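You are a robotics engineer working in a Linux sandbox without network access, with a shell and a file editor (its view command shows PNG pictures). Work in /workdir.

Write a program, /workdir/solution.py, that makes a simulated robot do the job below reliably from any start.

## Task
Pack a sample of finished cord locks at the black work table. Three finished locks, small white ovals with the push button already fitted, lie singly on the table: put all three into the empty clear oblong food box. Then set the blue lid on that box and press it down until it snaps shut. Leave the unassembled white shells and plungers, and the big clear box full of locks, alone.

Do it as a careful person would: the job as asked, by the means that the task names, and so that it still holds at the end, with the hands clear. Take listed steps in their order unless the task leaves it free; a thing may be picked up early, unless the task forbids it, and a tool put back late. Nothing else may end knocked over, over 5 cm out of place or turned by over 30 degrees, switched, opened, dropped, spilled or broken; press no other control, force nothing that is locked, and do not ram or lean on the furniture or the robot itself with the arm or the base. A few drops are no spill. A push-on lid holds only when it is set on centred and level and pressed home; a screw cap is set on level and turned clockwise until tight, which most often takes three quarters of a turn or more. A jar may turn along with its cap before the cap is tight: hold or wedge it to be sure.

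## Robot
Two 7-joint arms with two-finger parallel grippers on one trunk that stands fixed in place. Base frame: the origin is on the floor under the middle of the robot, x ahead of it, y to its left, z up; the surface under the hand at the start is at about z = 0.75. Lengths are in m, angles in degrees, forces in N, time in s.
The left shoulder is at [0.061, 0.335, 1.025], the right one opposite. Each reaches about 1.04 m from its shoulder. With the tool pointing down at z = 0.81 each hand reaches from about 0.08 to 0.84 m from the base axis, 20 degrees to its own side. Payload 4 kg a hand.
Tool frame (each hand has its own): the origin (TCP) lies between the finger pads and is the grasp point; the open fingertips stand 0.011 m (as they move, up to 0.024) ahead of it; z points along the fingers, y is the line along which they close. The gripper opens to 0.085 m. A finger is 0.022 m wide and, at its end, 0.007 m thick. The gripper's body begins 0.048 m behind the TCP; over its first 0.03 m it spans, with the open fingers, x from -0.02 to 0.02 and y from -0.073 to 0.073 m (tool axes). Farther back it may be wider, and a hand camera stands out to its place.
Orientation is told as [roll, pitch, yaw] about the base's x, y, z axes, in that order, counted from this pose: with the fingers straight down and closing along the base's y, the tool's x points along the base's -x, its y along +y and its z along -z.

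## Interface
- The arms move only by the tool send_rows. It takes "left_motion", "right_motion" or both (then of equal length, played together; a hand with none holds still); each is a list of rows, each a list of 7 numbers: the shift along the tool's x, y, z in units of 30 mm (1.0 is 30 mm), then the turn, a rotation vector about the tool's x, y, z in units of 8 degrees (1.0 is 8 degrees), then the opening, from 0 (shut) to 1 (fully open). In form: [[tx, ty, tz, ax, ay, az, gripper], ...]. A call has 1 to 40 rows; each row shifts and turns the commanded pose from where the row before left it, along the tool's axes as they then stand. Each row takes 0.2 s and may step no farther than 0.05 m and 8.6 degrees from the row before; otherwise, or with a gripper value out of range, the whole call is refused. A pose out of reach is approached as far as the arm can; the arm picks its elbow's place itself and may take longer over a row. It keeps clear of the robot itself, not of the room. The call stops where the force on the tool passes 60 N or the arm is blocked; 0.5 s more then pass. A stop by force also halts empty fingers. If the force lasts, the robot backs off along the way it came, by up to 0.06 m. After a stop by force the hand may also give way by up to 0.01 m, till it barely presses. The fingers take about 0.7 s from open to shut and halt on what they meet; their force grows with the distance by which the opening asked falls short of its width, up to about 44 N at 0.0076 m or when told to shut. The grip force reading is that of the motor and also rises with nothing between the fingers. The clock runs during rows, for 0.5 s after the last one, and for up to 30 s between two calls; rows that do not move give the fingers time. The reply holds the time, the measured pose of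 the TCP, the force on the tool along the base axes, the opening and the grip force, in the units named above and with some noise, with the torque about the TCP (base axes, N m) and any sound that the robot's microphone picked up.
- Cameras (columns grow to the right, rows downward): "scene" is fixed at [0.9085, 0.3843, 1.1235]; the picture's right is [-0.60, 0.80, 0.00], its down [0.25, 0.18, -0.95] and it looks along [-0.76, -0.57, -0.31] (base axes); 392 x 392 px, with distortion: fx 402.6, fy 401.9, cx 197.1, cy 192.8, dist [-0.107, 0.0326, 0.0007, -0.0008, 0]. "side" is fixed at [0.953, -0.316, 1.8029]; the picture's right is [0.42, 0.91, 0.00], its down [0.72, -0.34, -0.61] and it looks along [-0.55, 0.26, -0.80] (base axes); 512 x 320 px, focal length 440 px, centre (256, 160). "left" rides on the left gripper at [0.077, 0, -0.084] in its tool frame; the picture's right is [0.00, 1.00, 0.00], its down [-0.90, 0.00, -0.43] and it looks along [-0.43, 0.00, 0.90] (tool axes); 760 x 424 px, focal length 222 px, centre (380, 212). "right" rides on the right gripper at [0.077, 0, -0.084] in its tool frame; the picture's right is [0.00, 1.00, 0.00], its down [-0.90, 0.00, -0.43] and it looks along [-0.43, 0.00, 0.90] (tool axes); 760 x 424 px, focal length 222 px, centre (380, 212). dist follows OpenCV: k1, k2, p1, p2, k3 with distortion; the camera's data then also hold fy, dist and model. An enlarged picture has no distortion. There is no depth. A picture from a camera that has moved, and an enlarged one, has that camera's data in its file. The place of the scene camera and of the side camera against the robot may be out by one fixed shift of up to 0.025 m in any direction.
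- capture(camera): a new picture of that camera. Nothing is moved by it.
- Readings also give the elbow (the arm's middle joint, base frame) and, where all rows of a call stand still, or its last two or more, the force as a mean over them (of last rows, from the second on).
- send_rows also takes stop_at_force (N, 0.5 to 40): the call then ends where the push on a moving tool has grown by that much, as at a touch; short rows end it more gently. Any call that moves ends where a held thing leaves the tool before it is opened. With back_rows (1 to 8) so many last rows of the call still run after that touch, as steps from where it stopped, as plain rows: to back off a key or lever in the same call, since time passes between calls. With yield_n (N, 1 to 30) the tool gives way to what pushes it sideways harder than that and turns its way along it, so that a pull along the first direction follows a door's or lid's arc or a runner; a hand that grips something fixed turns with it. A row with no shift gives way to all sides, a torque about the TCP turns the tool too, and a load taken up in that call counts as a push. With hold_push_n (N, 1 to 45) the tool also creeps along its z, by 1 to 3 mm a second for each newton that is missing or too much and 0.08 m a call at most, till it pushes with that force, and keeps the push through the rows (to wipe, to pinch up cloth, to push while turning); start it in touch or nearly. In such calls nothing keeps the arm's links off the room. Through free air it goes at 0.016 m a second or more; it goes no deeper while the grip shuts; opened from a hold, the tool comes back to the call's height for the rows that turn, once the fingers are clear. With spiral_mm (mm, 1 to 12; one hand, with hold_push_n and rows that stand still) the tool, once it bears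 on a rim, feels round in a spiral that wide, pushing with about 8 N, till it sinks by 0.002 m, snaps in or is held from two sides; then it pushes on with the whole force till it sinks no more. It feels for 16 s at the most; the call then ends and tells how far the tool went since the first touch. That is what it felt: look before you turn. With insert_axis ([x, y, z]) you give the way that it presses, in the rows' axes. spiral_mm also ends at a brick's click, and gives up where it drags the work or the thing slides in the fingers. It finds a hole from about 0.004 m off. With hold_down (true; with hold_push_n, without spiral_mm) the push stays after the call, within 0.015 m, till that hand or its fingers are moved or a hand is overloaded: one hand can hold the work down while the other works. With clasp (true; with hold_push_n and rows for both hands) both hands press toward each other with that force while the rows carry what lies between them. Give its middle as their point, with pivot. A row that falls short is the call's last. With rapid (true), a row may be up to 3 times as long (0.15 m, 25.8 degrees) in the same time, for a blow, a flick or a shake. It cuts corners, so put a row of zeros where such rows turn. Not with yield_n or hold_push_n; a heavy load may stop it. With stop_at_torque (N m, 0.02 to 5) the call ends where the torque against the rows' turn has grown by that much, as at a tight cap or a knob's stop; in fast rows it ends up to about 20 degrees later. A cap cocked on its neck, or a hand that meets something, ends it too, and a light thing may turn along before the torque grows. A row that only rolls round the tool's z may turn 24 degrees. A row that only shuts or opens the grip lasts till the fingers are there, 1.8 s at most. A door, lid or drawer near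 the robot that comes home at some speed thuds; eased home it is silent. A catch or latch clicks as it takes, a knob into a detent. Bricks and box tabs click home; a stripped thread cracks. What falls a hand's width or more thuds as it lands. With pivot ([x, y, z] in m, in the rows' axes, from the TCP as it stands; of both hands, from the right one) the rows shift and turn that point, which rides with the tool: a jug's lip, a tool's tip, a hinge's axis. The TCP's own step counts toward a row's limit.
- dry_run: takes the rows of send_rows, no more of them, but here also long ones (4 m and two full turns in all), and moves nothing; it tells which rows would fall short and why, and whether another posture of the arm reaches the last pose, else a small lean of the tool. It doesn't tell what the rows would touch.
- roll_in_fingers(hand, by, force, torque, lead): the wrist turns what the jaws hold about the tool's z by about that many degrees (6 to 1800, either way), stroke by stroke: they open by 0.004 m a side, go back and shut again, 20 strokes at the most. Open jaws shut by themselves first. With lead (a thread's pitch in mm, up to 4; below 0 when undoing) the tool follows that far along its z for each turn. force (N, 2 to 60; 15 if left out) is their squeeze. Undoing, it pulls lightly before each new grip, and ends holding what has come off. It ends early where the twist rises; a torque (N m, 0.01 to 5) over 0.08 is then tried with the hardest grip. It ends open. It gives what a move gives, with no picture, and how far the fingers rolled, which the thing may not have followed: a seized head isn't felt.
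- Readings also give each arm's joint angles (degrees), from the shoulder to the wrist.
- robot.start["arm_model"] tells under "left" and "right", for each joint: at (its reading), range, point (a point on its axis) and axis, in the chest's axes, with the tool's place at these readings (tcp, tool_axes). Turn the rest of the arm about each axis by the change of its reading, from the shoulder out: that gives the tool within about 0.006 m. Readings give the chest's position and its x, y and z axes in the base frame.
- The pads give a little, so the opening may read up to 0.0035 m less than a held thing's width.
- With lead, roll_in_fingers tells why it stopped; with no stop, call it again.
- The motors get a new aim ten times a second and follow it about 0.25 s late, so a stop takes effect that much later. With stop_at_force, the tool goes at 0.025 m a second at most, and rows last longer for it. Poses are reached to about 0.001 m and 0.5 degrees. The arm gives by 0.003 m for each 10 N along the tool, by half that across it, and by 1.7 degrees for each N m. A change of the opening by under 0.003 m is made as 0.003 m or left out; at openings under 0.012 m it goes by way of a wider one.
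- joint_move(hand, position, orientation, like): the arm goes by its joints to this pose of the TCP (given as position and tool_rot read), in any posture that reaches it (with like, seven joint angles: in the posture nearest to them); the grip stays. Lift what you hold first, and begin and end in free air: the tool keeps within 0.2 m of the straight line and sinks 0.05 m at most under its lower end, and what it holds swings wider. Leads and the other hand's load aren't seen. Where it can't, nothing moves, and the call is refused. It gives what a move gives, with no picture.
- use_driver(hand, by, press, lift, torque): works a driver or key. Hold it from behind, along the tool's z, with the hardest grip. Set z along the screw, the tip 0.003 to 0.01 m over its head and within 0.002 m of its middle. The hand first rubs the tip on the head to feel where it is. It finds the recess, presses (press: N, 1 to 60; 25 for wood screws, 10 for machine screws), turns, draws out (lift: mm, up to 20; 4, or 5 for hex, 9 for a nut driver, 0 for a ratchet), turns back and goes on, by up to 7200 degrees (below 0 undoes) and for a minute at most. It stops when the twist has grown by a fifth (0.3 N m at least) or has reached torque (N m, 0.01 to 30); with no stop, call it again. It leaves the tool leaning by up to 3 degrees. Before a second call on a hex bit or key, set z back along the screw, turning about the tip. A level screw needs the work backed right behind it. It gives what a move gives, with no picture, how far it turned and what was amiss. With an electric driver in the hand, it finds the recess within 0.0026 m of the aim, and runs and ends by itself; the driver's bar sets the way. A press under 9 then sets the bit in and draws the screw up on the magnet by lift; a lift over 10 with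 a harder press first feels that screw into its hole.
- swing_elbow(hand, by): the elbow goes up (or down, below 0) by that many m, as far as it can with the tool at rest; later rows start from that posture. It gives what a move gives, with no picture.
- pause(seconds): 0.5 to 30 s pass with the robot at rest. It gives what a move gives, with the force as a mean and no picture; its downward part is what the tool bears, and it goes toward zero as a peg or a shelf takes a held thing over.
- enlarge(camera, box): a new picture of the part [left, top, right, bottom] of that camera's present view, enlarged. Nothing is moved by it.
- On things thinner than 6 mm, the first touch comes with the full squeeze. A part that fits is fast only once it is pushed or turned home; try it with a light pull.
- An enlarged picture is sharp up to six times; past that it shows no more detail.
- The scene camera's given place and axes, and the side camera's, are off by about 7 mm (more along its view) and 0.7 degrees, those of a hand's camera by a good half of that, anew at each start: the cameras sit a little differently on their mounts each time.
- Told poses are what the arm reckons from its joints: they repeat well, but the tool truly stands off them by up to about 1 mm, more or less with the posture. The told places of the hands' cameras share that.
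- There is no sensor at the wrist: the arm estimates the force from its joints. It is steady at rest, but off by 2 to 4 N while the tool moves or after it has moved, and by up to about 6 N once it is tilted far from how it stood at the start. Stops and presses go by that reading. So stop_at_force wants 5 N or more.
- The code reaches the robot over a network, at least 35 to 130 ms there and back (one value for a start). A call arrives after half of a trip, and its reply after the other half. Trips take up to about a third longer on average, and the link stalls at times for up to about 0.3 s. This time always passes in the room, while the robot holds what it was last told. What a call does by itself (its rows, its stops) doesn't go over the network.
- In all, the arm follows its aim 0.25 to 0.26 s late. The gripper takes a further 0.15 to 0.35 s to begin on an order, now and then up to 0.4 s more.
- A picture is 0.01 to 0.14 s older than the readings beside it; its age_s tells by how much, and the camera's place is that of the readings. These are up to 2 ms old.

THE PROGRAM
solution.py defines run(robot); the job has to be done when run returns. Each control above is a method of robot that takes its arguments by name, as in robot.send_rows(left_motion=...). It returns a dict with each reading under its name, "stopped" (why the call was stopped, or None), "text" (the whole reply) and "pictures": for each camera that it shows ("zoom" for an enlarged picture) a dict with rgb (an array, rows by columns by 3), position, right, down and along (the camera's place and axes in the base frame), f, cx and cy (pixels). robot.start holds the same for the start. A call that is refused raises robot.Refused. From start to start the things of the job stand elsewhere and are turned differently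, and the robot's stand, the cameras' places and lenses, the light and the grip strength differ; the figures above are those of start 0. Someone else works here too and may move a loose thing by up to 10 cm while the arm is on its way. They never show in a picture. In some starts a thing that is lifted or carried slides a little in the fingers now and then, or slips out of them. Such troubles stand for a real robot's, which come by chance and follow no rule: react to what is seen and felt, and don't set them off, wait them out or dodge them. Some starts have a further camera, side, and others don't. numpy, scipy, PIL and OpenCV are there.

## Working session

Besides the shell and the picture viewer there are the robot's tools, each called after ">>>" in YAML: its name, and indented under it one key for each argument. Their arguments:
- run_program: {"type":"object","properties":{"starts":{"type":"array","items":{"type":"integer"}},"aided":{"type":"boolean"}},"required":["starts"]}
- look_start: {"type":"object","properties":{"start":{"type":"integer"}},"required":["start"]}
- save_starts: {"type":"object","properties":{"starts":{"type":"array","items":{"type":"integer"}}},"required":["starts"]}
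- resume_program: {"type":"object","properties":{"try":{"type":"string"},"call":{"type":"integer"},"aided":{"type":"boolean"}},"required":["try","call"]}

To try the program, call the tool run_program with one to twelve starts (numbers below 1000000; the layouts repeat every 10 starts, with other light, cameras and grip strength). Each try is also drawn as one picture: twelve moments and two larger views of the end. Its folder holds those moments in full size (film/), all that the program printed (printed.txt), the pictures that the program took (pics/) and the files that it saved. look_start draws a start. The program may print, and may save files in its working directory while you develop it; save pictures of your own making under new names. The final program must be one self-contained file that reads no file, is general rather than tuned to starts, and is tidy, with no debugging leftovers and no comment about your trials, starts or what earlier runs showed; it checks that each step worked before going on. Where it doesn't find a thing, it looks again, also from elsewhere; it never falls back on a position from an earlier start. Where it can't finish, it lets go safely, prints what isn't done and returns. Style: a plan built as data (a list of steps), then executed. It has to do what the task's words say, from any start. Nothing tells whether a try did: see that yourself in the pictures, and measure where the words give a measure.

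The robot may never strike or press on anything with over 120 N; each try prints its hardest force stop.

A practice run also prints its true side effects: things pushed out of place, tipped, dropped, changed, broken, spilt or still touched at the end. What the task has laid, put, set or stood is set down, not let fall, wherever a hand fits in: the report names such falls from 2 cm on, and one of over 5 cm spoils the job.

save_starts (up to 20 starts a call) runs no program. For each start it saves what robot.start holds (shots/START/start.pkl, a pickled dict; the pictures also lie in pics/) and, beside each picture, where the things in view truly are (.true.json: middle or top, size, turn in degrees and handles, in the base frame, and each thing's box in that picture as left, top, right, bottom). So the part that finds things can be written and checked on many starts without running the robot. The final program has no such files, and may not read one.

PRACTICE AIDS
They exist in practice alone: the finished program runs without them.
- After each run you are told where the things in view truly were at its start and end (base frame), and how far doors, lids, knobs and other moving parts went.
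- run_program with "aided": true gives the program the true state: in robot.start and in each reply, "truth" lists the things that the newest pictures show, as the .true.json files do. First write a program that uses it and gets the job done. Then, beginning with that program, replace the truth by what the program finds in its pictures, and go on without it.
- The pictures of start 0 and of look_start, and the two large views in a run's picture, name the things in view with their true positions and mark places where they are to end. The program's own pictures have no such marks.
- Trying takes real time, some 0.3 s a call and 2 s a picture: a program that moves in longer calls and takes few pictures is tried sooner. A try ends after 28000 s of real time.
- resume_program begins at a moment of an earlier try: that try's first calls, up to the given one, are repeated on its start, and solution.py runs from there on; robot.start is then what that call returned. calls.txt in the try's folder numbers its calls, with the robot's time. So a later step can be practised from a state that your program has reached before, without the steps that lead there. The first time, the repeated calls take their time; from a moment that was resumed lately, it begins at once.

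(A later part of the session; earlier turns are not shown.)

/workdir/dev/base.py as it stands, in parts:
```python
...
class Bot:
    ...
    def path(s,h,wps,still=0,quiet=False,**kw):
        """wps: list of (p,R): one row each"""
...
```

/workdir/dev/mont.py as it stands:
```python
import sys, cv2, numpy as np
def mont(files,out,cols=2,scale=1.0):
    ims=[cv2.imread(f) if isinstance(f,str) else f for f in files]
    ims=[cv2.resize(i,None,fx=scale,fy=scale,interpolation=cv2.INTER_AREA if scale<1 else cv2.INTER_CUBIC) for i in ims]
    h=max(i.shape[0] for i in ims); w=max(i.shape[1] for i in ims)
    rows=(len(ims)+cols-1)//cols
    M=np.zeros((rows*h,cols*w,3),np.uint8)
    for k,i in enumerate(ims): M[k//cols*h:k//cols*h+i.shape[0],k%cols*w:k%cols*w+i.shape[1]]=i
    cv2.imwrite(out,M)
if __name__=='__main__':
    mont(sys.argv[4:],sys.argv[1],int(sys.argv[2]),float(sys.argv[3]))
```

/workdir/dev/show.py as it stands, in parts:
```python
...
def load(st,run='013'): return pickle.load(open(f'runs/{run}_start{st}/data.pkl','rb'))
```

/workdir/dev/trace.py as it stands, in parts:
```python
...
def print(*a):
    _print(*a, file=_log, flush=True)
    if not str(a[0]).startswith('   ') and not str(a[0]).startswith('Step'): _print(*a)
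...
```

```bash
cd /workdir && ls runs/015_start2 runs/015_start2/film; for s in 8 9; do echo == $s; grep -v "^    t" runs/015_start$s/trace.txt | cut -c1-300 | awk '/lid/ && !f {f=1} f' | head -70; done
```

```text
runs/015_start2:
calls.txt
film
film.png
pics
printed.txt
solution.py
trace.txt
views.pkl

runs/015_start2/film:
00_0s.png
01_26s.png
02_48s.png
03_63s.png
04_85s.png
05_112s.png
06_134s.png
07_158s.png
08_191s.png
09_213s.png
10_254s.png
11_297s.png
== 8
   calib right [-0.4454 -2.9138 -3.4594] [ 0.4772 -0.011   0.411 ] box [ 0.508  -0.0607  0.8106] yaw 166.0 roll -0.0 pitch 0.0 [('lidded b', [0.508, -0.061, 0.78], 166.0, 0)]
   box [ 0.5082 -0.0606  0.8106] yaw 166.0 roll -0.0 pitch 0.0 [('lidded b', [0.508, -0.061, 0.78], 166.0, 0)]
   packed [] [('finished', [0.63, 0.08, 0.754], 90.0, 90), ('finished', [0.49, -0.18, 0.754], 90.0, 90), ('finished', [0.41, -0.16, 0.754], 90.0, 90)]
Step: put lock 1 of 3 into the box.
   lock [ 0.4105 -0.16    0.7536] yaw 0.0 roll 0.0 pitch 0.0 grasp yaw 0 entry [0.    0.    0.021] [('finished', [0.63, 0.08, 0.754], 90.0, 90), ('finished', [0.49, -0.18, 0.754], 90.0, 90), ('finished', [0.41, -0.16, 0.754], 90.0, 90)]
   felt 0.9 mm short t 35.7 [ 0.4112 -0.1596  0.7751] [0.2, 0.9, -0.7]
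   grip 0.012 -> 0.0239 21.4 [1.0, 2.1, 0.0]
   box [ 0.5081 -0.0599  0.8104] yaw 166.0 roll -0.0 pitch 0.0 [('lidded b', [0.508, -0.061, 0.78], 166.0, 0)]
   felt 2.8 mm short t 49.3 [ 0.5278 -0.0498  0.7797] [-1.7, 0.9, 4.9]
   grip 0.032 -> 0.0317 0.0 [-0.7, 2.0, -0.5]
   box [ 0.508  -0.0604  0.8104] yaw 165.9 roll -0.0 pitch 0.0 [('lidded b', [0.508, -0.061, 0.78], 166.0, 0)]
   packed [[-0.018, -0.016, -0.053]] [('finished', [0.63, 0.08, 0.754], 90.0, 90), ('finished', [0.49, -0.18, 0.754], 90.0, 90), ('finished', [0.53, -0.049, 0.758], -26.0, 90)]
Step: put lock 2 of 3 into the box.
   lock [ 0.49   -0.1795  0.7536] yaw 0.0 roll 0.0 pitch 0.0 grasp yaw 0 entry [0.     0.     0.0208] [('finished', [0.63, 0.08, 0.754], 90.0, 90), ('finished', [0.49, -0.18, 0.754], 90.0, 90), ('finished', [0.53, -0.049, 0.758], -26.0, 90)]
   felt 0.6 mm short t 66.4 [ 0.4901 -0.1798  0.7749] [-0.2, 2.2, 2.7]
   grip 0.012 -> 0.0239 22.0 [0.0, 1.7, 2.1]
   box [ 0.5079 -0.0601  0.8102] yaw 166.0 roll -0.0 pitch 0.0 [('lidded b', [0.508, -0.061, 0.78], 166.0, 0)]
   felt 3.2 mm short t 80.3 [ 0.4881 -0.0696  0.7798] [-1.1, 0.1, -0.2]
   grip 0.032 -> 0.0317 0.1 [-0.8, 0.1, -0.9]
   box [ 0.508  -0.0604  0.8103] yaw 166.0 roll -0.0 pitch 0.0 [('lidded b', [0.508, -0.061, 0.78], 166.0, 0)]
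   packed [[0.02, 0.015, -0.053], [-0.018, -0.016, -0.053]] [('finished', [0.63, 0.08, 0.754], 90.0, 90), ('finished', [0.486, -0.07, 0.758], -15.0, 90), ('finished', [0.53, -0.049, 0.758], -26.0, 90)]
Step: put lock 3 of 3 into the box.
   calib left [ 2.938  -1.4056  2.5378] [-0.1732  0.101   0.1652] box [ 0.5066 -0.0613  0.8117] yaw 166.0 roll -0.0 pitch 0.0 [('lidded b', [0.508, -0.061, 0.78], 166.0, 0)]
   lock [0.629  0.0795 0.7536] yaw 0.0 roll 0.0 pitch 0.0 grasp yaw 0 entry [0.     0.     0.0221] [('finished', [0.63, 0.08, 0.754], 90.0, 90), ('finished', [0.486, -0.07, 0.758], -15.0, 90), ('finished', [0.53, -0.049, 0.758], -26.0, 90)]
   felt 0.6 mm short t 114.7 [0.6291 0.079  0.776 ] [0.5, 0.2, 1.4]
   grip 0.012 -> 0.0239 21.8 [0.5, 0.2, 1.7]
   box [ 0.5064 -0.0618  0.8116] yaw 166.0 roll -0.0 pitch 0.0 [('lidded b', [0.508, -0.061, 0.78], 166.0, 0)]
   felt 3.1 mm short t 127.6 [ 0.5192 -0.0797  0.7811] [-1.2, 1.9, 1.8]
   grip 0.032 -> 0.032 0.0 [-1.2, 1.6, 1.2]
   box [ 0.5067 -0.0613  0.8117] yaw 166.0 roll -0.0 pitch 0.0 [('lidded b', [0.508, -0.061, 0.78], 166.0, 0)]
   packed [[0.023, 0.014, -0.053], [-0.018, 0.015, -0.053], [-0.019, -0.017, -0.053]] [('finished', [0.522, -0.08, 0.758], 165.0, 90), ('finished', [0.483, -0.069, 0.758], -14.0, 90), ('finished', [0.53, -0.049, 0.758], -26.0, 90)]
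Step: set the lid on the box.
   lid [0.5088 0.1698 0.7561] yaw -89.9 roll -0.5 pitch -3.4 [('lidded b', [0.508, -0.061, 0.78], 166.0, 0), ('lid', [0.51, 0.171, 0.763], 90.0, 3)]
   felt 0.9 mm short t 146.6 [0.4666 0.172  0.7913] [-1.1, 1.1, 3.5]
   grip 0.000 -> 0.0121 21.7 [-0.2, 1.7, 4.5]
   held 1 [ 0.0007 -0.      0.0011] yaw -0.1 roll 1.4 pitch 0.2 world [0.5089 0.1684 0.8373] yaw -90.2 roll 0.9 pitch -3.5 [('lid', [0.509, 0.17, 0.846], 90.0, 3)]
   box [ 0.5072 -0.0608  0.8119] yaw 166.2 roll 0.0 pitch 0.0 [('lidded b', [0.508, -0.061, 0.78], 166.0, 0)]
  Setback: it slipped out of the fingers.
   grip 0.013 -> 0.0128 0.1 [0.8, 1.7, -0.4]
   lid [ 0.5168 -0.0413  0.8081] yaw -17.5 roll -12.9 pitch 1.8 [('lidded b', [0.508, -0.061, 0.78], 166.0, 0), ('lid', [0.519, -0.039, 0.816], 162.0, 13)]
   lid [ 0.5168 -0.0411  0.8079] yaw -17.5 roll -13.0 pitch 1.7 [('lidded b', [0.508, -0.061, 0.78], 166.0, 0), ('lid', [0.519, -0.039, 0.816], 162.0, 13)]
   felt 0.5 mm short t 171.7 [ 0.5077 -0.0735  0.851 ] [0.3, 0.9, 2.1]
   grip 0.000 -> 0.0 16.5 [-0.5, 1.3, 0.1]
  Setback: the fingers missed the lid's ridge.
   grip 0.012 -> 0.0121 0.1 [-0.7, 1.4, 0.1]
   lid [ 0.5147 -0.0441  0.8088] yaw -16.1 roll -12.6 pitch 2.0 [('lidded b', [0.508, -0.061, 0.78], 166.0, 0), ('lid', [0.517, -0.042, 0.816], 164.0, 13)]
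   lid [ 0.5148 -0.0443  0.8086] yaw -16.1 roll -12.8 pitch 2.0 [('lidded b', [0.508, -0.061, 0.78], 166.0, 0), ('lid', [0.517, -0.042, 0.816], 164.0, 13)]
   felt 1.1 mm short t 189.6 [ 0.5062 -0.0773  0.8522] [0.5, 1.3, 1.7]
   grip 0.000 -> 0.0 16.2 [0.4, 1.3, 1.0]
  Setback: the fingers missed the lid's ridge.
   grip 0.012 -> 0.0121 0.0 [0.6, 1.3, 1.1]
   lid [ 0.5141 -0.0466  0.809 ] yaw -16.2 roll -12.3 pitch 2.1 [('lidded b', [0.508, -0.061, 0.78], 166.0, 0), ('lid', [0.516, -0.044, 0.817], 164.0, 12)]
   lid [ 0.514  -0.0464  0.8092] yaw -16.2 roll -12.3 pitch 2.0 [('lidded b', [0.508, -0.061, 0.78], 166.0, 0), ('lid', [0.516, -0.044, 0.817], 164.0, 12)]
   felt 0.5 mm short t 207.7 [ 0.5059 -0.0798  0.8518] [-0.4, 2.0, 0.7]
   grip 0.000 -> 0.0 12.1 [-0.1, 2.2, 0.2]
  Setback: the fingers missed the lid's ridge.
   grip 0.012 -> 0.0121 0.1 [0.1, 1.9, 0.3]
   lid [ 0.5141 -0.0485  0.8095] yaw -17.5 roll -11.6 pitch 1.9 [('lidded b', [0.508, -0.061, 0.78], 166.0, 0), ('lid', [0.516, -0.046, 0.817], 162.0, 12)]
   lid [ 0.5138 -0.0484  0.8091] yaw -17.6 roll -11.5 pitch 1.9 [('lidded b', [0.508, -0.061, 0.78], 166.0, 0), ('lid', [0.516, -0.046, 0.817], 162.0, 12)]
   felt 0.7 mm short t 225.7 [ 0.5045 -0.083   0.8507] [-1.0, 1.9, 0.8]
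   grip 0.000 -> 0.0 17.7 [-0.1, 1.4, 1.1]
  Setback: the fingers missed the lid's ridge.
   grip 0.012 -> 0.0121 0.1 [0.5, 2.3, 1.4]
   lid [ 0.5101 -0.056   0.8107] yaw -13.7 roll -11.5 pitch 2.6 [('lidded b', [0.508, -0.062, 0.78], 166.0, 0), ('lid', [0.512, -0.054, 0.818], 166.0, 11)]
   lid [ 0.5097 -0.0562  0.8105] yaw -13.7 roll -11.4 pitch 2.6 [('lidded b', [0.508, -0.062, 0.78], 166.0, 0), ('lid', [0.512, -0.054, 0.818], 166.0, 11)]
   felt 0.3 mm short t 243.8 [ 0.5031 -0.0909  0.852 ] [0.0, 1.3, 0.8]
   grip 0.000 -> 0.0 18.0 [-0.4, 0.8, -0.1]
  Setback: the fingers missed the lid's ridge.
   grip 0.012 -> 0.0121 0.1 [-0.4, 1.1, -0.1]
   lid [ 0.5096 -0.0584  0.8105] yaw -14.2 roll -11.0 pitch 2.6 [('lidded b', [0.508, -0.062, 0.78], 166.0, 0), ('lid', [0.512, -0.056, 0.818], 166.0, 11)]
== 9
   calib right [ 0.0534 -2.0881 -3.1942] [-0.2516 -0.2496  0.0431] box [0.3344 0.0096 0.8111] yaw 25.3 roll 0.0 pitch -0.0 [('lidded b', [0.334, 0.009, 0.78], 25.0, 0)]
   box [0.3339 0.0095 0.8112] yaw 25.4 roll 0.0 pitch -0.0 [('lidded b', [0.334, 0.009, 0.78], 25.0, 0)]
   packed [] [('finished', [0.58, 0.13, 0.754], 90.0, 90), ('finished', [0.44, -0.13, 0.754], 90.0, 90), ('finished', [0.36, -0.11, 0.754], 90.0, 90)]
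Step: put lock 1 of 3 into the box.
   lock [ 0.361  -0.1095  0.7542] yaw 0.0 roll 0.0 pitch 0.0 grasp yaw 0 entry [0.    0.    0.021] [('finished', [0.58, 0.13, 0.754], 90.0, 90), ('finished', [0.44, -0.13, 0.754], 90.0, 90), ('finished', [0.36, -0.11, 0.754], 90.0, 90)]
   felt 0.6 mm short t 43.8 [ 0.3614 -0.1097  0.7748] [-2.1, 3.7, 1.1]
   grip 0.012 -> 0.0239 36.7 [-2.3, 3.6, 1.5]
   box [0.334  0.0097 0.811 ] yaw 25.3 roll -0.0 pitch -0.0 [('lidded b', [0.334, 0.009, 0.78], 25.0, 0)]
   felt 2.3 mm short t 56.2 [ 0.3251 -0.0108  0.7798] [-2.8, 0.5, 3.9]
   grip 0.032 -> 0.0323 0.0 [-2.3, 0.8, 3.0]
   box [0.3345 0.0097 0.8111] yaw 25.3 roll -0.0 pitch -0.0 [('lidded b', [0.334, 0.009, 0.78], 25.0, 0)]
   packed [[-0.02, -0.014, -0.053]] [('finished', [0.58, 0.13, 0.754], 90.0, 90), ('finished', [0.44, -0.13, 0.754], 90.0, 90), ('finished', [0.322, -0.011, 0.758], 26.0, 90)]
Step: put lock 2 of 3 into the box.
   lock [ 0.4405 -0.13    0.7542] yaw 0.0 roll 0.0 pitch 0.0 grasp yaw 0 entry [0.     0.     0.0208] [('finished', [0.58, 0.13, 0.754], 90.0, 90), ('finished', [0.44, -0.13, 0.754], 90.0, 90), ('finished', [0.322, -0.011, 0.758], 26.0, 90)]
   felt 0.8 mm short t 71.3 [ 0.441  -0.1294  0.7753] [-0.9, 1.3, 1.5]
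   grip 0.012 -> 0.0239 37.1 [-1.0, 1.5, 1.5]
   box [0.3348 0.0106 0.8109] yaw 25.5 roll 0.0 pitch -0.0 [('lidded b', [0.334, 0.009, 0.78], 25.0, 0)]
   felt 3.4 mm short t 83.5 [0.3434 0.032  0.7805] [-2.2, 3.1, 2.8]
   grip 0.032 -> 0.0323 0.2 [-2.2, 3.1, 1.8]
   box [0.3345 0.0099 0.811 ] yaw 25.3 roll -0.0 pitch -0.0 [('lidded b', [0.334, 0.009, 0.78], 25.0, 0)]
   packed [[-0.02, -0.013, -0.053], [0.02, 0.016, -0.053]] [('finished', [0.58, 0.13, 0.754], 90.0, 90), ('finished', [0.345, 0.032, 0.758], 23.0, 90), ('finished', [0.322, -0.011, 0.758], 26.0, 90)]
Step: put lock 3 of 3 into the box.
   calib left [ 0.8749 -0.4738  2.3951] [-0.3391 -0.1731  0.1545] box [0.3341 0.0084 0.8115] yaw 25.2 roll 0.0 pitch -0.0 [('lidded b', [0.334, 0.009, 0.78], 25.0, 0)]
   lock [0.58   0.129  0.7542] yaw 0.0 roll 0.0 pitch 0.0 grasp yaw 0 entry [0.     0.     0.0213] [('finished', [0.58, 0.13, 0.754], 90.0, 90), ('finished', [0.345, 0.032, 0.758], 23.0, 90), ('finished', [0.322, -0.011, 0.758], 26.0, 90)]
   felt 0.3 mm short t 118.4 [0.5801 0.1292 0.7758] [-0.4, 0.1, 0.9]
   grip 0.012 -> 0.0239 36.7 [-0.4, 0.1, 1.3]
   box [0.3345 0.0077 0.8113] yaw 25.2 roll -0.0 pitch -0.0 [('lidded b', [0.334, 0.009, 0.78], 25.0, 0)]
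   felt 2.0 mm short t 132.4 [0.3557 0.0014 0.7798] [0.3, -0.1, 4.1]
   grip 0.032 -> 0.0323 0.0 [1.1, -0.5, 3.4]
   box [0.3313 0.0071 0.8115] yaw 25.1 roll -0.0 pitch -0.0 [('lidded b', [0.331, 0.008, 0.78], 25.0, 0)]
   packed [[-0.02, -0.013, -0.053], [0.019, -0.017, -0.053], [0.02, 0.017, -0.053]] [('finished', [0.355, 0.001, 0.758], -152.0, 90), ('finished', [0.342, 0.031, 0.758], 23.0, 90), ('finished', [0.32, -0.012, 0.758], 26.0, 90)]
Step: set the lid on the box.
   lid [0.4602 0.2191 0.7558] yaw -90.0 roll 0.4 pitch -3.6 [('lidded b', [0.331, 0.008, 0.78], 25.0, 0), ('lid', [0.46, 0.221, 0.763], 90.0, 3)]
   felt 2.0 mm short t 152.3 [0.5041 0.2212 0.7916] [1.3, 0.4, 4.5]
   grip 0.000 -> 0.012 37.0 [1.3, 0.1, 7.2]
   held -1 [-0.0009 -0.0003  0.0009] yaw -0.0 roll -1.1 pitch 0.4 world [0.4607 0.2191 0.8355] yaw -89.9 roll -0.5 pitch -3.6 [('lid', [0.461, 0.22, 0.844], 90.0, 3)]
   box [0.3313 0.0078 0.8115] yaw 25.2 roll -0.0 pitch -0.0 [('lidded b', [0.331, 0.008, 0.78], 25.0, 0)]
  Setback: it slipped out of the fingers.
   grip 0.012 -> 0.012 0.2 [0.2, 0.2, 0.5]
  Setback: the lid lies upside down.
   grip 0.085 -> 0.0848 0.1 [0.6, 0.4, 0.4]
  Setback: the lid lies upside down.
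   grip 0.085 -> 0.0853 0.1 [0.0, 0.1, -1.1]
  Setback: the lid lies upside down.
   grip 0.085 -> 0.0848 0.1 [0.0, 0.6, 0.9]
  Setback: the lid lies upside down.
   grip 0.085 -> 0.0853 0.1 [0.1, -0.5, 0.7]
  Setback: the lid lies upside down.
   grip 0.085 -> 0.0853 0.0 [0.3, 0.9, 0.5]
  Setback: the lid lies upside down.
   grip 0.085 -> 0.0853 0.0 [0.2, 0.2, 1.3]
  Setback: the lid lies upside down.
   grip 0.085 -> 0.0853 0.0 [1.2, -0.2, -0.4]
  Setback: the lid lies upside down.
   grip 0.085 -> 0.0848 0.1 [-0.1, -0.4, 0.0]
  Setback: the lid lies upside down.
   grip 0.085 -> 0.0848 0.0 [-0.9, 0.8, 1.1]
  Setback: the lid lies upside down.
   grip 0.085 -> 0.0853 0.0 [0.5, -0.4, 0.1]
  Setback: the lid lies upside down.
   grip 0.085 -> 0.0848 0.1 [0.0, 0.6, 0.2]
  Setback: the lid lies upside down.
   grip 0.085 -> 0.0848 0.1 [-0.2, -0.3, 0.2]
  Setback: the lid lies upside down.
   grip 0.085 -> 0.0853 0.1 [0.3, -0.8, 0.5]
Not done: set the lid on the box; press the lid shut.
```

```bash
cd /workdir && for s in 2 8 9; do echo == $s; awk '/Step: set the lid/ {f=1} f' runs/015_start$s/trace.txt | cut -c1-260 | head -28; done; cat runs/015_start2/calls.txt | sed -n 75,90p | cut -c1-300
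```

```text
== 2
Step: set the lid on the box.
    t158.2 l n24 [0.3981, 0.1387, 1.0057] [-0.2, 0.0, 20.0] F [-0.2, -0.3, -0.3] w 0.0847   
    t161.2 l n12 [0.449, 0.2603, 0.9126] [0.1, 0.0, 90.0] F [-0.1, 0.7, -0.8] w 0.0847   
    t163.0 l n6 [0.5694, 0.2599, 0.9126] [0.1, 0.0, 90.0] F [0.0, 0.0, -0.9] w 0.0847   
   lid [0.5101 0.2194 0.7561] yaw -89.9 roll -0.0 pitch -3.5 [('lidded b', [0.498, -0.004, 0.78], -92.0, 0), ('lid', [0.51, 0.22, 0.763], 90.0, 3)]
    t164.6 l n5 [0.4675, 0.2237, 0.8709] [-0.1, 3.5, 90.1] F [0.3, -0.1, -0.9] w 0.026   
    t166.2 l n5 [0.467, 0.224, 0.8235] [-0.1, 3.5, 90.1] F [-0.3, -1.1, -2.1] w 0.026   
    t169.3 l n13 [0.4678, 0.2219, 0.7915] [-0.2, 3.5, 90.2] F [0.2, 1.2, 2.6] w 0.026 {'stop_at_force': 6.0}  
   felt 1.7 mm short t 169.3 [0.4678 0.2219 0.7915] [0.2, 1.2, 2.6]
    t171.0 l n3 [0.4675, 0.221, 0.7922] [-0.4, 3.5, 90.2] F [-0.2, 0.0, 4.4] w 0.0121   
   grip 0.000 -> 0.0121 24.4 [-0.2, 0.0, 4.4]
    t173.4 l n9 [0.4675, 0.2214, 0.8738] [-0.2, 3.5, 90.2] F [0.4, 0.8, -0.8] w 0.0121   
   held 1 [-0.0002 -0.      0.0004] yaw 0.0 roll 0.4 pitch 0.1 world [0.5104 0.2195 0.8364] yaw -89.8 roll 0.6 pitch -3.4 [('lid', [0.51, 0.22, 0.845], 90.0, 3)]
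    t175.3 l n10 [0.5528, 0.061, 0.8759] [0.9, 0.6, 88.4] F [0.5, -0.6, -0.9] w 0.0  stopped in row 7 (left hand): the held thing left the tool; the comman 
  Setback: it slipped out of the fingers.
    t176.8 l n3 [0.5528, 0.0613, 0.8756] [0.9, 0.6, 88.4] F [0.7, -0.1, -0.9] w 0.0121   
   grip 0.012 -> 0.0121 0.1 [0.7, -0.1, -0.9]
    t178.4 l n5 [0.5517, 0.0854, 0.9854] [0.1, 0.1, 87.6] F [0.7, -0.6, -1.5] w 0.0847   
    t180.1 l n5 [0.6709, 0.0815, 0.9843] [0.0, 0.0, 88.0] F [-0.7, -0.1, -1.7] w 0.0847   
   lid [0.5729 0.102  0.7644] yaw -66.9 roll 0.4 pitch -9.5 [('lidded b', [0.498, -0.004, 0.78], -92.0, 0), ('lid', [0.572, 0.104, 0.772], 113.0, 10)]
    t182.3 l n7 [0.4957, 0.1263, 0.9102] [-0.2, 0.0, 113.0] F [-0.6, -0.4, -1.0] w 0.0847   
    t184.1 l n6 [0.6072, 0.1736, 0.909] [0.0, -0.2, 113.1] F [0.4, -0.2, -0.5] w 0.0847   
   lid [0.5727 0.1023 0.7646] yaw -67.0 roll -0.0 pitch -9.6 [('lidded b', [0.498, -0.004, 0.78], -92.0, 0), ('lid', [0.572, 0.104, 0.772], 113.0, 10)]
    t186.1 l n4 [0.6081, 0.1296, 0.8714] [0.3, 9.7, 113.0] F [0.5, -0.3, -2.1] w 0.026   
    t187.4 l n4 [0.6075, 0.1289, 0.8312] [-0.2, 9.4, 113.0] F [1.0, -1.0, -0.8] w 0.026   
    t190.6 l n13 [0.6107, 0.1244, 0.8002] [0.2, 9.7, 113.1] F [1.0, -0.5, 1.8] w 0.026 {'stop_at_force': 6.0}  
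   felt 2.2 mm short t 190.6 [0.6107 0.1244 0.8002] [1.0, -0.5, 1.8]
    t192.3 l n3 [0.6098, 0.1241, 0.7984] [0.2, 9.7, 113.1] F [0.7, -0.4, -0.5] w 0.0   
== 8
Step: set the lid on the box.
    t135.3 l n10 [0.3992, 0.1376, 1.0059] [-0.2, 0.3, 20.1] F [-0.2, -0.2, 0.4] w 0.0851   
    t138.4 l n12 [0.4467, 0.222, 0.9143] [-0.2, -0.3, 91.8] F [-0.7, 0.6, 0.7] w 0.0851   
    t140.1 l n5 [0.5664, 0.225, 0.9125] [0.0, 0.0, 91.7] F [0.3, 1.2, 0.4] w 0.0851   
   lid [0.5088 0.1698 0.7561] yaw -89.9 roll -0.5 pitch -3.4 [('lidded b', [0.508, -0.061, 0.78], 166.0, 0), ('lid', [0.51, 0.171, 0.763], 90.0, 3)]
    t141.8 l n5 [0.4667, 0.1732, 0.872] [0.7, 3.7, 90.2] F [-0.6, 1.8, -0.4] w 0.0259   
    t143.4 l n5 [0.4666, 0.1735, 0.8243] [0.5, 3.0, 90.3] F [0.5, 0.3, 1.3] w 0.0259   
    t146.6 l n13 [0.4666, 0.172, 0.7913] [0.6, 3.7, 89.8] F [-1.1, 1.1, 3.5] w 0.0259 {'stop_at_force': 6.0}  
   felt 0.9 mm short t 146.6 [0.4666 0.172  0.7913] [-1.1, 1.1, 3.5]
    t148.4 l n3 [0.4668, 0.172, 0.7917] [0.5, 3.7, 89.8] F [-0.2, 1.7, 4.5] w 0.0121   
   grip 0.000 -> 0.0121 21.7 [-0.2, 1.7, 4.5]
    t150.9 l n10 [0.4665, 0.1717, 0.8745] [0.6, 3.7, 89.8] F [-0.2, 0.7, 1.1] w 0.0121   
   held 1 [ 0.0007 -0.      0.0011] yaw -0.1 roll 1.4 pitch 0.2 world [0.5089 0.1684 0.8373] yaw -90.2 roll 0.9 pitch -3.5 [('lid', [0.509, 0.17, 0.846], 90.0, 3)]
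    t154.2 l n13 [0.4838, 0.0145, 0.8774] [1.5, 0.2, 166.1] F [0.1, 0.0, 0.5] w 0.0121   
   box [ 0.5072 -0.0608  0.8119] yaw 166.2 roll 0.0 pitch 0.0 [('lidded b', [0.508, -0.061, 0.78], 166.0, 0)]
    t156.1 l n6 [0.5085, -0.0898, 0.8905] [9.1, -3.3, 166.0] F [0.7, 1.6, -0.4] w 0.0013   
  Setback: it slipped out of the fingers.
    t157.7 l n3 [0.5084, -0.0897, 0.8905] [9.1, -3.3, 166.0] F [0.8, 1.7, -0.4] w 0.0128   
   grip 0.013 -> 0.0128 0.1 [0.8, 1.7, -0.4]
    t159.8 l n5 [0.4489, -0.1007, 0.9925] [0.4, 0.1, 166.3] F [-0.8, 0.5, 0.2] w 0.0851   
    t161.7 l n6 [0.4776, 0.0166, 0.9929] [-0.1, -0.1, 166.4] F [-0.1, 1.2, 1.2] w 0.0851   
   lid [ 0.5168 -0.0413  0.8081] yaw -17.5 roll -12.9 pitch 1.8 [('lidded b', [0.508, -0.061, 0.78], 166.0, 0), ('lid', [0.519, -0.039, 0.816], 162.0, 13)]
    t163.4 l n5 [0.4489, -0.0832, 0.9527] [0.1, -0.1, 162.4] F [-0.7, 0.5, 1.3] w 0.0851   
    t165.2 l n6 [0.4843, 0.033, 0.9543] [0.1, -0.1, 162.4] F [-0.1, 0.9, 0.6] w 0.0851   
   lid [ 0.5168 -0.0411  0.8079] yaw -17.5 roll -13.0 pitch 1.7 [('lidded b', [0.508, -0.061, 0.78], 166.0, 0), ('lid', [0.519, -0.039, 0.816], 162.0, 13)]
    t167.2 l n6 [0.5119, -0.0668, 0.8826] [12.8, -1.9, 162.3] F [0.1, 1.4, 0.4] w 0.0265   
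    t168.3 l n3 [0.5105, -0.0671, 0.8846] [13.2, -1.5, 162.3] F [-0.3, 1.0, 1.1] w 0.0265   
    t171.7 l n14 [0.5077, -0.0735, 0.851] [13.2, -1.4, 162.3] F [0.3, 0.9, 2.1] w 0.0265 {'stop_at_force': 6.0}  
== 9
Step: set the lid on the box.
    t141.3 l n15 [0.3993, 0.138, 1.0057] [-0.1, 0.1, 20.0] F [0.6, 0.2, 1.1] w 0.0853   
    t144.4 l n12 [0.3978, 0.2688, 0.9139] [0.3, -0.1, 91.4] F [-0.4, -0.1, -0.5] w 0.0853   
    t146.1 l n5 [0.5168, 0.2723, 0.9129] [-0.3, 0.0, 91.9] F [0.0, 0.1, -0.4] w 0.0853   
   lid [0.4602 0.2191 0.7558] yaw -90.0 roll 0.4 pitch -3.6 [('lidded b', [0.331, 0.008, 0.78], 25.0, 0), ('lid', [0.46, 0.221, 0.763], 90.0, 3)]
    t147.5 l n4 [0.5017, 0.2235, 0.8708] [-0.2, 3.7, 90.2] F [-0.5, 1.1, 0.8] w 0.0265   
    t149.1 l n5 [0.5028, 0.2234, 0.824] [-0.5, 3.3, 89.7] F [-0.5, 0.5, 0.0] w 0.0265   
    t152.3 l n13 [0.5041, 0.2212, 0.7916] [-0.5, 4.0, 90.2] F [1.3, 0.4, 4.5] w 0.0265 {'stop_at_force': 6.0}  
   felt 2.0 mm short t 152.3 [0.5041 0.2212 0.7916] [1.3, 0.4, 4.5]
    t154.1 l n3 [0.5045, 0.2209, 0.7924] [-0.6, 3.9, 90.2] F [1.3, 0.1, 7.2] w 0.012   
   grip 0.000 -> 0.012 37.0 [1.3, 0.1, 7.2]
    t156.4 l n9 [0.5034, 0.221, 0.873] [-0.6, 4.0, 90.2] F [0.4, -0.2, -0.7] w 0.012   
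   held -1 [-0.0009 -0.0003  0.0009] yaw -0.0 roll -1.1 pitch 0.4 world [0.4607 0.2191 0.8355] yaw -89.9 roll -0.5 pitch -3.6 [('lid', [0.461, 0.22, 0.844], 90.0, 3)]
    t159.3 l n11 [0.3378, 0.0857, 0.8771] [-1.0, 0.6, 25.2] F [0.1, 0.4, 0.7] w 0.012   
   box [0.3313 0.0078 0.8115] yaw 25.2 roll -0.0 pitch -0.0 [('lidded b', [0.331, 0.008, 0.78], 25.0, 0)]
    t160.5 l n6 [0.3365, 0.0111, 0.8864] [-6.4, -2.1, 25.3] F [0.1, -0.1, 0.4] w 0.0  stopped in row 3 (left hand): the held thing left the tool; the comman 
  Setback: it slipped out of the fingers.
    t162.1 l n3 [0.3364, 0.0112, 0.8864] [-6.5, -2.0, 25.3] F [0.2, 0.2, 0.5] w 0.012   
   grip 0.012 -> 0.012 0.2 [0.2, 0.2, 0.5]
    t163.8 l n6 [0.3441, 0.0888, 0.9925] [-0.2, 0.1, 24.9] F [-0.8, 0.4, 0.8] w 0.0848   
    t165.5 l n5 [0.3958, -0.0187, 0.9912] [0.3, -0.1, 25.5] F [0.6, 0.3, 0.5] w 0.0848   
  Setback: the lid lies upside down.
    t166.8 l n3 [0.3957, -0.0187, 0.9911] [0.3, -0.1, 25.5] F [0.6, 0.4, 0.4] w 0.0848   
   grip 0.085 -> 0.0848 0.1 [0.6, 0.4, 0.4]
    t168.5 l n5 [0.3444, 0.0892, 0.9922] [-0.1, 0.1, 25.0] F [1.1, -0.6, 0.2] w 0.0848   
    t170.2 l n5 [0.395, -0.0193, 0.9919] [0.2, -0.1, 25.1] F [0.0, 0.2, -1.2] w 0.0853   
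  Setback: the lid lies upside down.
    t171.5 l n3 [0.3949, -0.0193, 0.9918] [0.2, -0.1, 25.1] F [0.0, 0.1, -1.1] w 0.0853   
75 169.3 s send_rows
76 171.0 s send_rows
77 173.4 s send_rows
78 173.4 s capture
79 175.3 s send_rows
80 176.8 s send_rows
81 178.4 s send_rows
82 178.4 s enlarge
83 180.1 s send_rows
84 180.2 s enlarge
85 182.3 s send_rows
86 182.4 s enlarge
87 184.1 s send_rows
88 184.2 s enlarge
89 186.1 s send_rows
90 187.4 s send_rows
```

View /workdir/runs/015_start9/film.png

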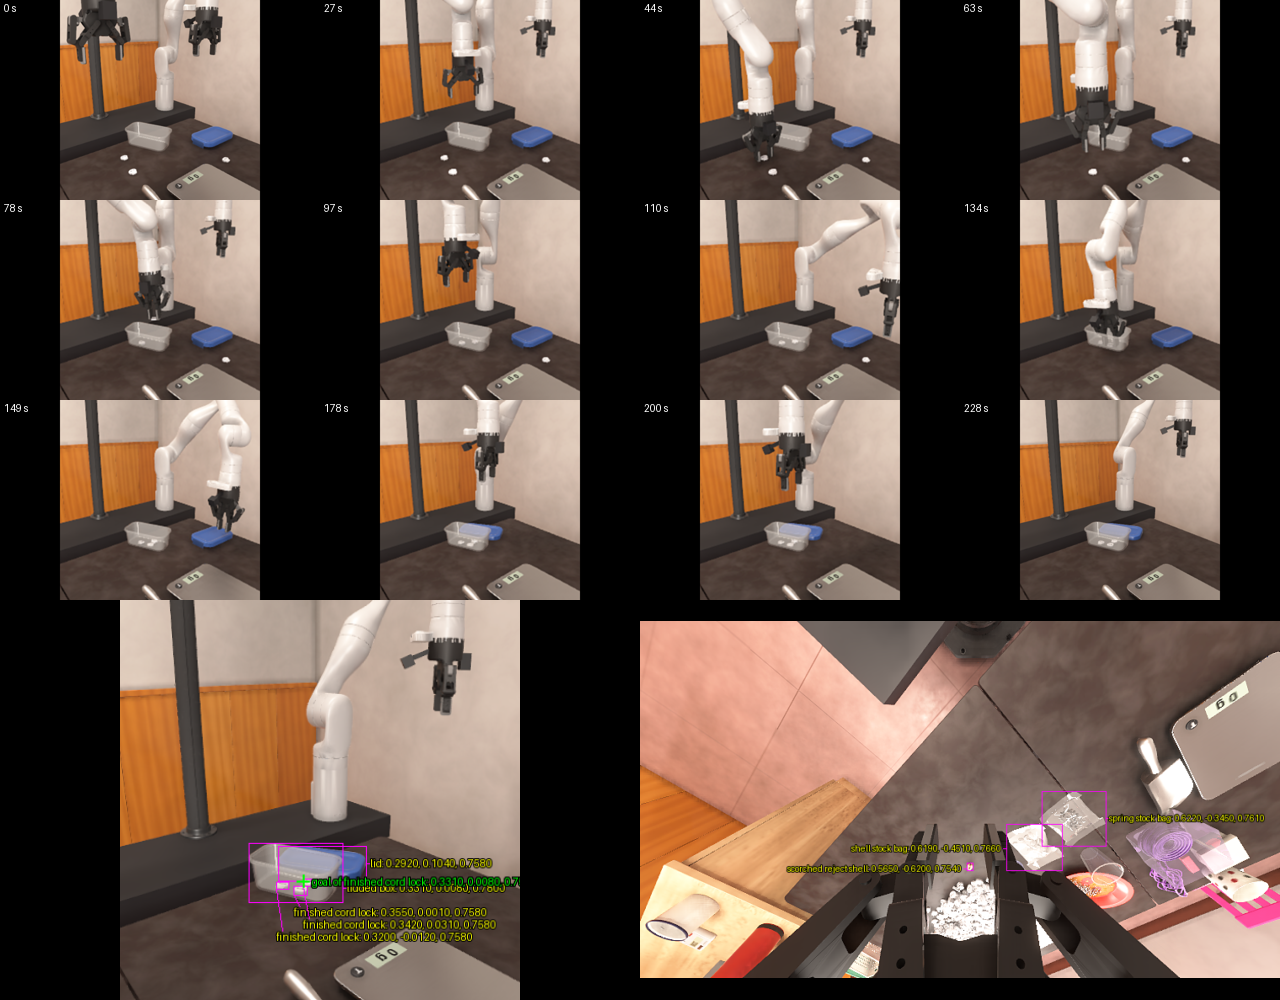

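```bash
cd /workdir && for s in 014_start0 015_start1 015_start2 015_start3 015_start4 015_start6 015_start7 015_start8 015_start9; do echo == $s; awk '/Step: set the lid/ {f=1} f' runs/$s/trace.txt | grep -E "held|grip 0.000|felt|slipped" | cut -c1-200 | head -6; done; awk '/t227.4/ {f=1} f' runs/015_start2/trace.txt | head -12 | cut -c1-220; cat runs/015_start2/printed.txt | head -30
```

```text
== 014_start0
== 015_start1
   felt 2.2 mm short t 169.9 [0.4179 0.1729 0.7917] [-2.1, 1.4, 2.5]
   grip 0.000 -> 0.012 27.4 [-1.5, 2.2, 2.6]
   held 1 [-0.     -0.0001  0.0005] yaw -0.1 roll 0.5 pitch -0.4 world [0.4604 0.1707 0.8378] yaw -90.1 roll 0.6 pitch -3.8 [('lid', [0.461, 0.17, 0.846], 90.0, 3)]
   held 1 [-0.0002  0.0001  0.0005] yaw -0.1 roll 0.5 pitch -0.1 world [ 0.4707 -0.0237  0.8464] yaw -81.0 roll -7.9 pitch 3.8 [('lid', [0.472, -0.025, 0.855], 99.0, 9)]
   felt 6.1 mm short t 199.8 [ 0.4559 -0.0141  0.839 ] [-1.4, 0.7, 1.5]
== 015_start2
   felt 1.7 mm short t 169.3 [0.4678 0.2219 0.7915] [0.2, 1.2, 2.6]
   grip 0.000 -> 0.0121 24.4 [-0.2, 0.0, 4.4]
   held 1 [-0.0002 -0.      0.0004] yaw 0.0 roll 0.4 pitch 0.1 world [0.5104 0.2195 0.8364] yaw -89.8 roll 0.6 pitch -3.4 [('lid', [0.51, 0.22, 0.845], 90.0, 3)]
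    t175.3 l n10 [0.5528, 0.061, 0.8759] [0.9, 0.6, 88.4] F [0.5, -0.6, -0.9] w 0.0  stopped in row 7 (left hand): the held thing left the tool; the comman 
  Setback: it slipped out of the fingers.
   felt 2.2 mm short t 190.6 [0.6107 0.1244 0.8002] [1.0, -0.5, 1.8]
== 015_start3
   felt 1.3 mm short t 173.5 [0.5526 0.1727 0.7916] [0.3, 1.0, 3.4]
   grip 0.000 -> 0.012 22.0 [0.6, 1.2, 4.7]
   held -1 [ 0.0003 -0.0007  0.0011] yaw -0.1 roll -1.4 pitch 0.1 world [0.5088 0.1704 0.8379] yaw -90.1 roll -1.7 pitch -3.2 [('lid', [0.509, 0.171, 0.846], 90.0, 3)]
   held -1 [ 0.     -0.0004  0.001 ] yaw -0.1 roll -1.2 pitch 0.3 world [ 0.5316 -0.0507  0.8474] yaw -95.2 roll 8.2 pitch 3.7 [('lid', [0.531, -0.052, 0.855], 85.0, 10)]
   felt 5.6 mm short t 202.9 [ 0.5462 -0.0405  0.8392] [0.1, -0.3, 1.8]
== 015_start4
   felt 1.4 mm short t 152.3 [0.4166 0.1719 0.7911] [2.0, -2.1, 1.1]
   grip 0.000 -> 0.012 33.2 [2.3, -2.4, 2.8]
   held 1 [-0.0007  0.0005  0.0006] yaw 0.3 roll 0.7 pitch 0.3 world [0.4598 0.1699 0.8364] yaw -89.7 roll 0.7 pitch -3.3 [('lid', [0.46, 0.171, 0.845], 90.0, 3)]
   held 1 [-0.0007 -0.0004  0.0007] yaw -0.1 roll 0.9 pitch -0.0 world [ 0.4292 -0.0372  0.8466] yaw -15.3 roll -8.0 pitch 3.2 [('lid', [0.431, -0.036, 0.856], 165.0, 10)]
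   felt 5.6 mm short t 181.8 [ 0.4142 -0.0455  0.8382] [0.3, -2.2, 0.5]
== 015_start6
   felt 1.9 mm short t 159.7 [0.4666 0.1714 0.7916] [-2.3, -1.5, 2.0]
   grip 0.000 -> 0.012 42.7 [-1.3, -1.5, 3.4]
   held 1 [-0.0013 -0.0005  0.0004] yaw -0.1 roll 0.6 pitch -0.4 world [0.5092 0.1709 0.8368] yaw -89.7 roll 0.6 pitch -4.0 [('lid', [0.51, 0.171, 0.846], 90.0, 4)]
   held 1 [-0.0018 -0.0005  0.0008] yaw -0.2 roll 1.0 pitch -0.5 world [ 0.4565 -0.0399  0.847 ] yaw -45.8 roll -7.6 pitch 3.4 [('lid', [0.459, -0.039, 0.856], 134.0, 9)]
   felt 6.5 mm short t 189.0 [ 0.4362 -0.04    0.8391] [-0.8, -0.6, 0.5]
== 015_start7
   felt 1.3 mm short t 152.8 [0.5031 0.172  0.7913] [1.8, -0.5, 2.6]
   grip 0.000 -> 0.012 20.4 [-0.2, 0.3, 3.3]
   held -1 [-0.0004  0.0001  0.0012] yaw 0.6 roll -1.5 pitch -0.5 world [0.4596 0.1694 0.8373] yaw -89.1 roll -1.7 pitch -4.1 [('lid', [0.46, 0.17, 0.846], 90.0, 3)]
   held -1 [-0.0013 -0.0001  0.0012] yaw 0.5 roll -1.5 pitch -0.3 world [ 0.3883 -0.0454  0.8477] yaw -169.7 roll 7.9 pitch 3.5 [('lid', [0.387, -0.045, 0.856], 10.0, 10)]
   felt 5.4 mm short t 186.9 [ 0.404  -0.0574  0.8388] [-1.2, 0.5, 0.1]
== 015_start8
   felt 0.9 mm short t 146.6 [0.4666 0.172  0.7913] [-1.1, 1.1, 3.5]
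   grip 0.000 -> 0.0121 21.7 [-0.2, 1.7, 4.5]
   held 1 [ 0.0007 -0.      0.0011] yaw -0.1 roll 1.4 pitch 0.2 world [0.5089 0.1684 0.8373] yaw -90.2 roll 0.9 pitch -3.5 [('lid', [0.509, 0.17, 0.846], 90.0, 3)]
  Setback: it slipped out of the fingers.
   felt 0.5 mm short t 171.7 [ 0.5077 -0.0735  0.851 ] [0.3, 0.9, 2.1]
   grip 0.000 -> 0.0 16.5 [-0.5, 1.3, 0.1]
== 015_start9
   felt 2.0 mm short t 152.3 [0.5041 0.2212 0.7916] [1.3, 0.4, 4.5]
   grip 0.000 -> 0.012 37.0 [1.3, 0.1, 7.2]
   held -1 [-0.0009 -0.0003  0.0009] yaw -0.0 roll -1.1 pitch 0.4 world [0.4607 0.2191 0.8355] yaw -89.9 roll -0.5 pitch -3.6 [('lid', [0.461, 0.22, 0.844], 90.0, 3)]
    t160.5 l n6 [0.3365, 0.0111, 0.8864] [-6.4, -2.1, 25.3] F [0.1, -0.1, 0.4] w 0.0  stopped in row 3 (left hand): the held thing left the tool; the comman 
  Setback: it slipped out of the fingers.
    t227.4 l n13 [0.5942, 0.1225, 0.7874] [36.3, 4.9, 137.3] F [0.3, 0.9, 1.3] w 0.0264 {'stop_at_force': 6.0}  
   felt 2.1 mm short t 227.4 [0.5942 0.1225 0.7874] [0.3, 0.9, 1.3]
    t228.9 l n3 [0.5941, 0.1214, 0.7881] [36.5, 5.0, 137.3] F [0.5, 0.1, 2.3] w 0.0121   
   grip 0.000 -> 0.0121 25.0 [0.5, 0.1, 2.3]
    t230.4 l n10 [0.6029, 0.1419, 0.8418] [36.3, 4.9, 137.3] F [0.2, -1.1, -4.3] w 0.0  stopped in row 6 (left hand): the held thing left the tool; the comman 
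  Setback: it slipped out of the fingers.
    t231.9 l n3 [0.6029, 0.142, 0.8417] [36.3, 4.9, 137.3] F [0.2, -1.4, -4.5] w 0.0121   
   grip 0.012 -> 0.0121 0.1 [0.2, -1.4, -4.5]
    t233.3 l n4 [0.6027, 0.1418, 0.8711] [36.3, 4.9, 137.3] F [-0.2, -1.0, -2.9] w 0.0121   
    t235.2 l n7 [0.4764, 0.075, 0.9288] [-0.2, 0.3, 135.6] F [0.5, 0.8, -1.3] w 0.0851   
    t236.8 l n5 [0.5609, 0.1604, 0.9283] [0.3, -0.1, 135.4] F [0.8, 0.1, -0.1] w 0.0851   
   lid [0.5565 0.0953 0.7649] yaw -46.2 roll 0.4 pitch -9.7 [('lidded b', [0.491, -0.01, 0.78], -89.0, 0), ('lid', [0.556, 0.097, 0.772], 134.0, 10)]
  Setback: it slipped out of the fingers.
  Setback: the fingers missed the lid's ridge.
  Setback: the fingers missed the lid's ridge.
  Setback: it slipped out of the fingers.
  Setback: the fingers missed the lid's ridge.
  Setback: the fingers missed the lid's ridge.
  Setback: the fingers missed the lid's ridge.
Not done: set the lid on the box; press the lid shut.awk: fatal: cannot open file `runs/014_start0/trace.txt' for reading: No such file or directory
```

```bash
cd /workdir && python3 - <<'E'
import pickle,cv2,numpy as np,sys
sys.path.insert(0,'dev')
from mont import mont
ims=[]
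for s,ts in ((9,(159.3,163.8,165.5)),(2,(173.4,178.4,180.1)),(8,(154.2,163.4,165.2))):
    V=pickle.load(open(f'runs/015_start{s}/views.pkl','rb'))
    for t in ts:
        v=min(V,key=lambda v:abs(v['t']-t)); im=v['rgb'][...,::-1]
        sc=min(520/im.shape[1],420/im.shape[0]); ims.append(cv2.resize(im,None,fx=sc,fy=sc,interpolation=cv2.INTER_AREA))
mont(ims,'dbg/a.png',3)
E
```

```text
(no output)
```

View /workdir/dbg/a.png

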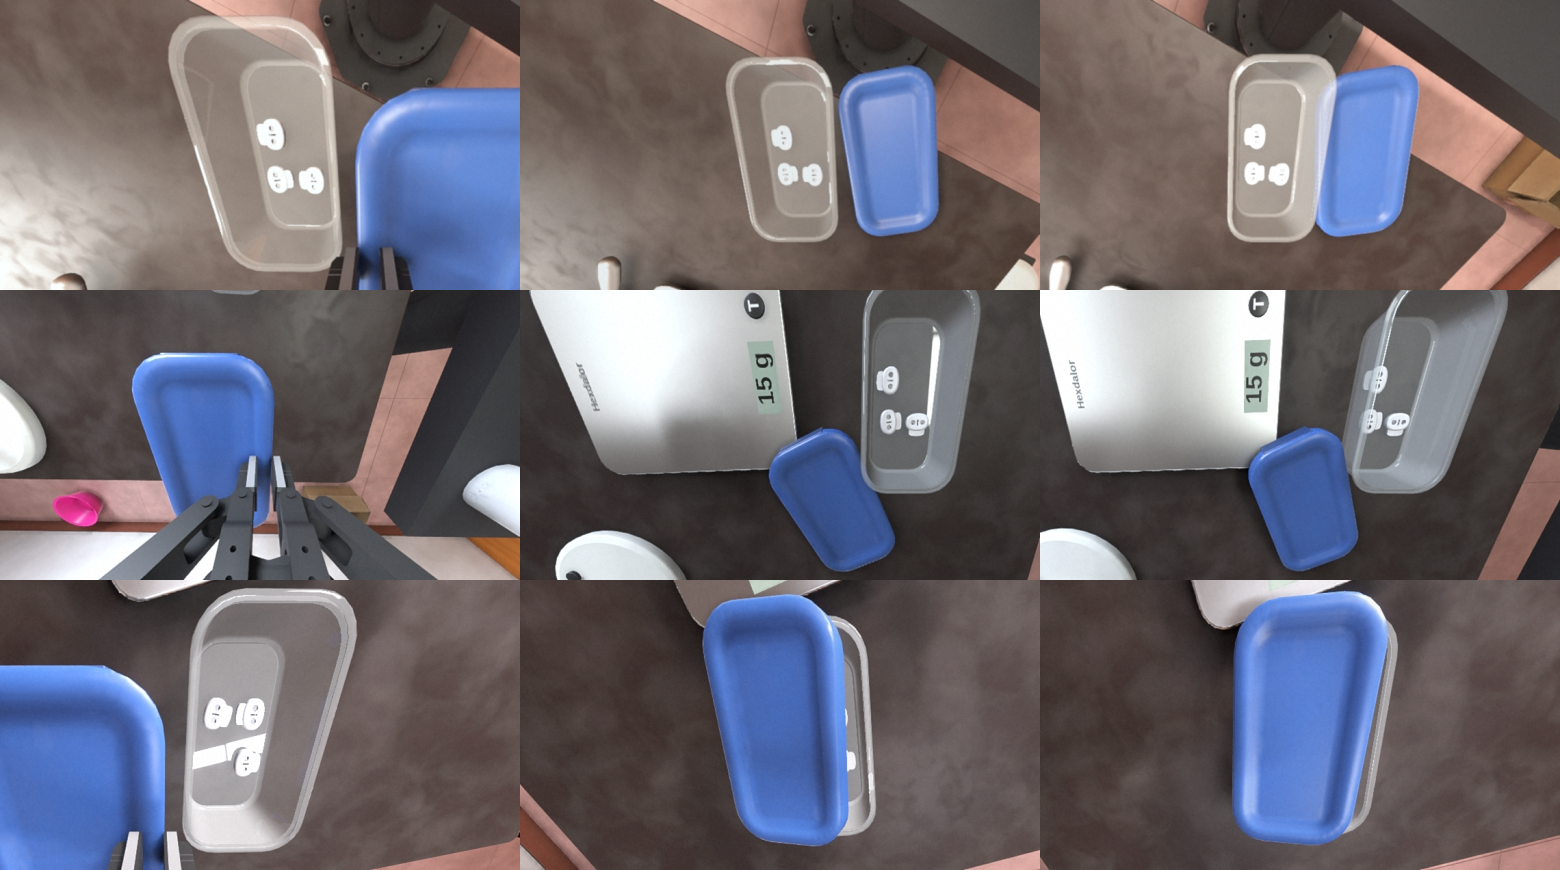

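```bash
cd /workdir && python3 - <<'E'
import pickle,cv2,numpy as np,sys
sys.path.insert(0,'dev')
from mont import mont
V=pickle.load(open(f'runs/015_start9/views.pkl','rb'))
ims=[]
for t in (144.4,163.8,165.5):
    v=min(V,key=lambda v:abs(v['t']-t)); im=v['rgb'][...,::-1]; print(im.shape,[o for o in v['truth'] if o['name']=='lid'])
    ims.append(im)
mont(ims,'dbg/a.png',2)
E
```

```text
(424, 760, 3) [{'name': 'lid', 'centre': [0.46, 0.221, 0.763], 'size': [0.17, 0.098, 0.017], 'yaw': 90.0, 'tilt': 3, 'foot_top_z': [0.75, 0.777]}]
(424, 760, 3) [{'name': 'lid', 'centre': [0.292, 0.104, 0.758], 'size': [0.17, 0.098, 0.017], 'yaw': 34.0, 'tilt': 0, 'foot_top_z': [0.75, 0.767]}]
(424, 760, 3) [{'name': 'lid', 'centre': [0.292, 0.104, 0.758], 'size': [0.17, 0.098, 0.017], 'yaw': 34.0, 'tilt': 0, 'foot_top_z': [0.75, 0.767]}]
```

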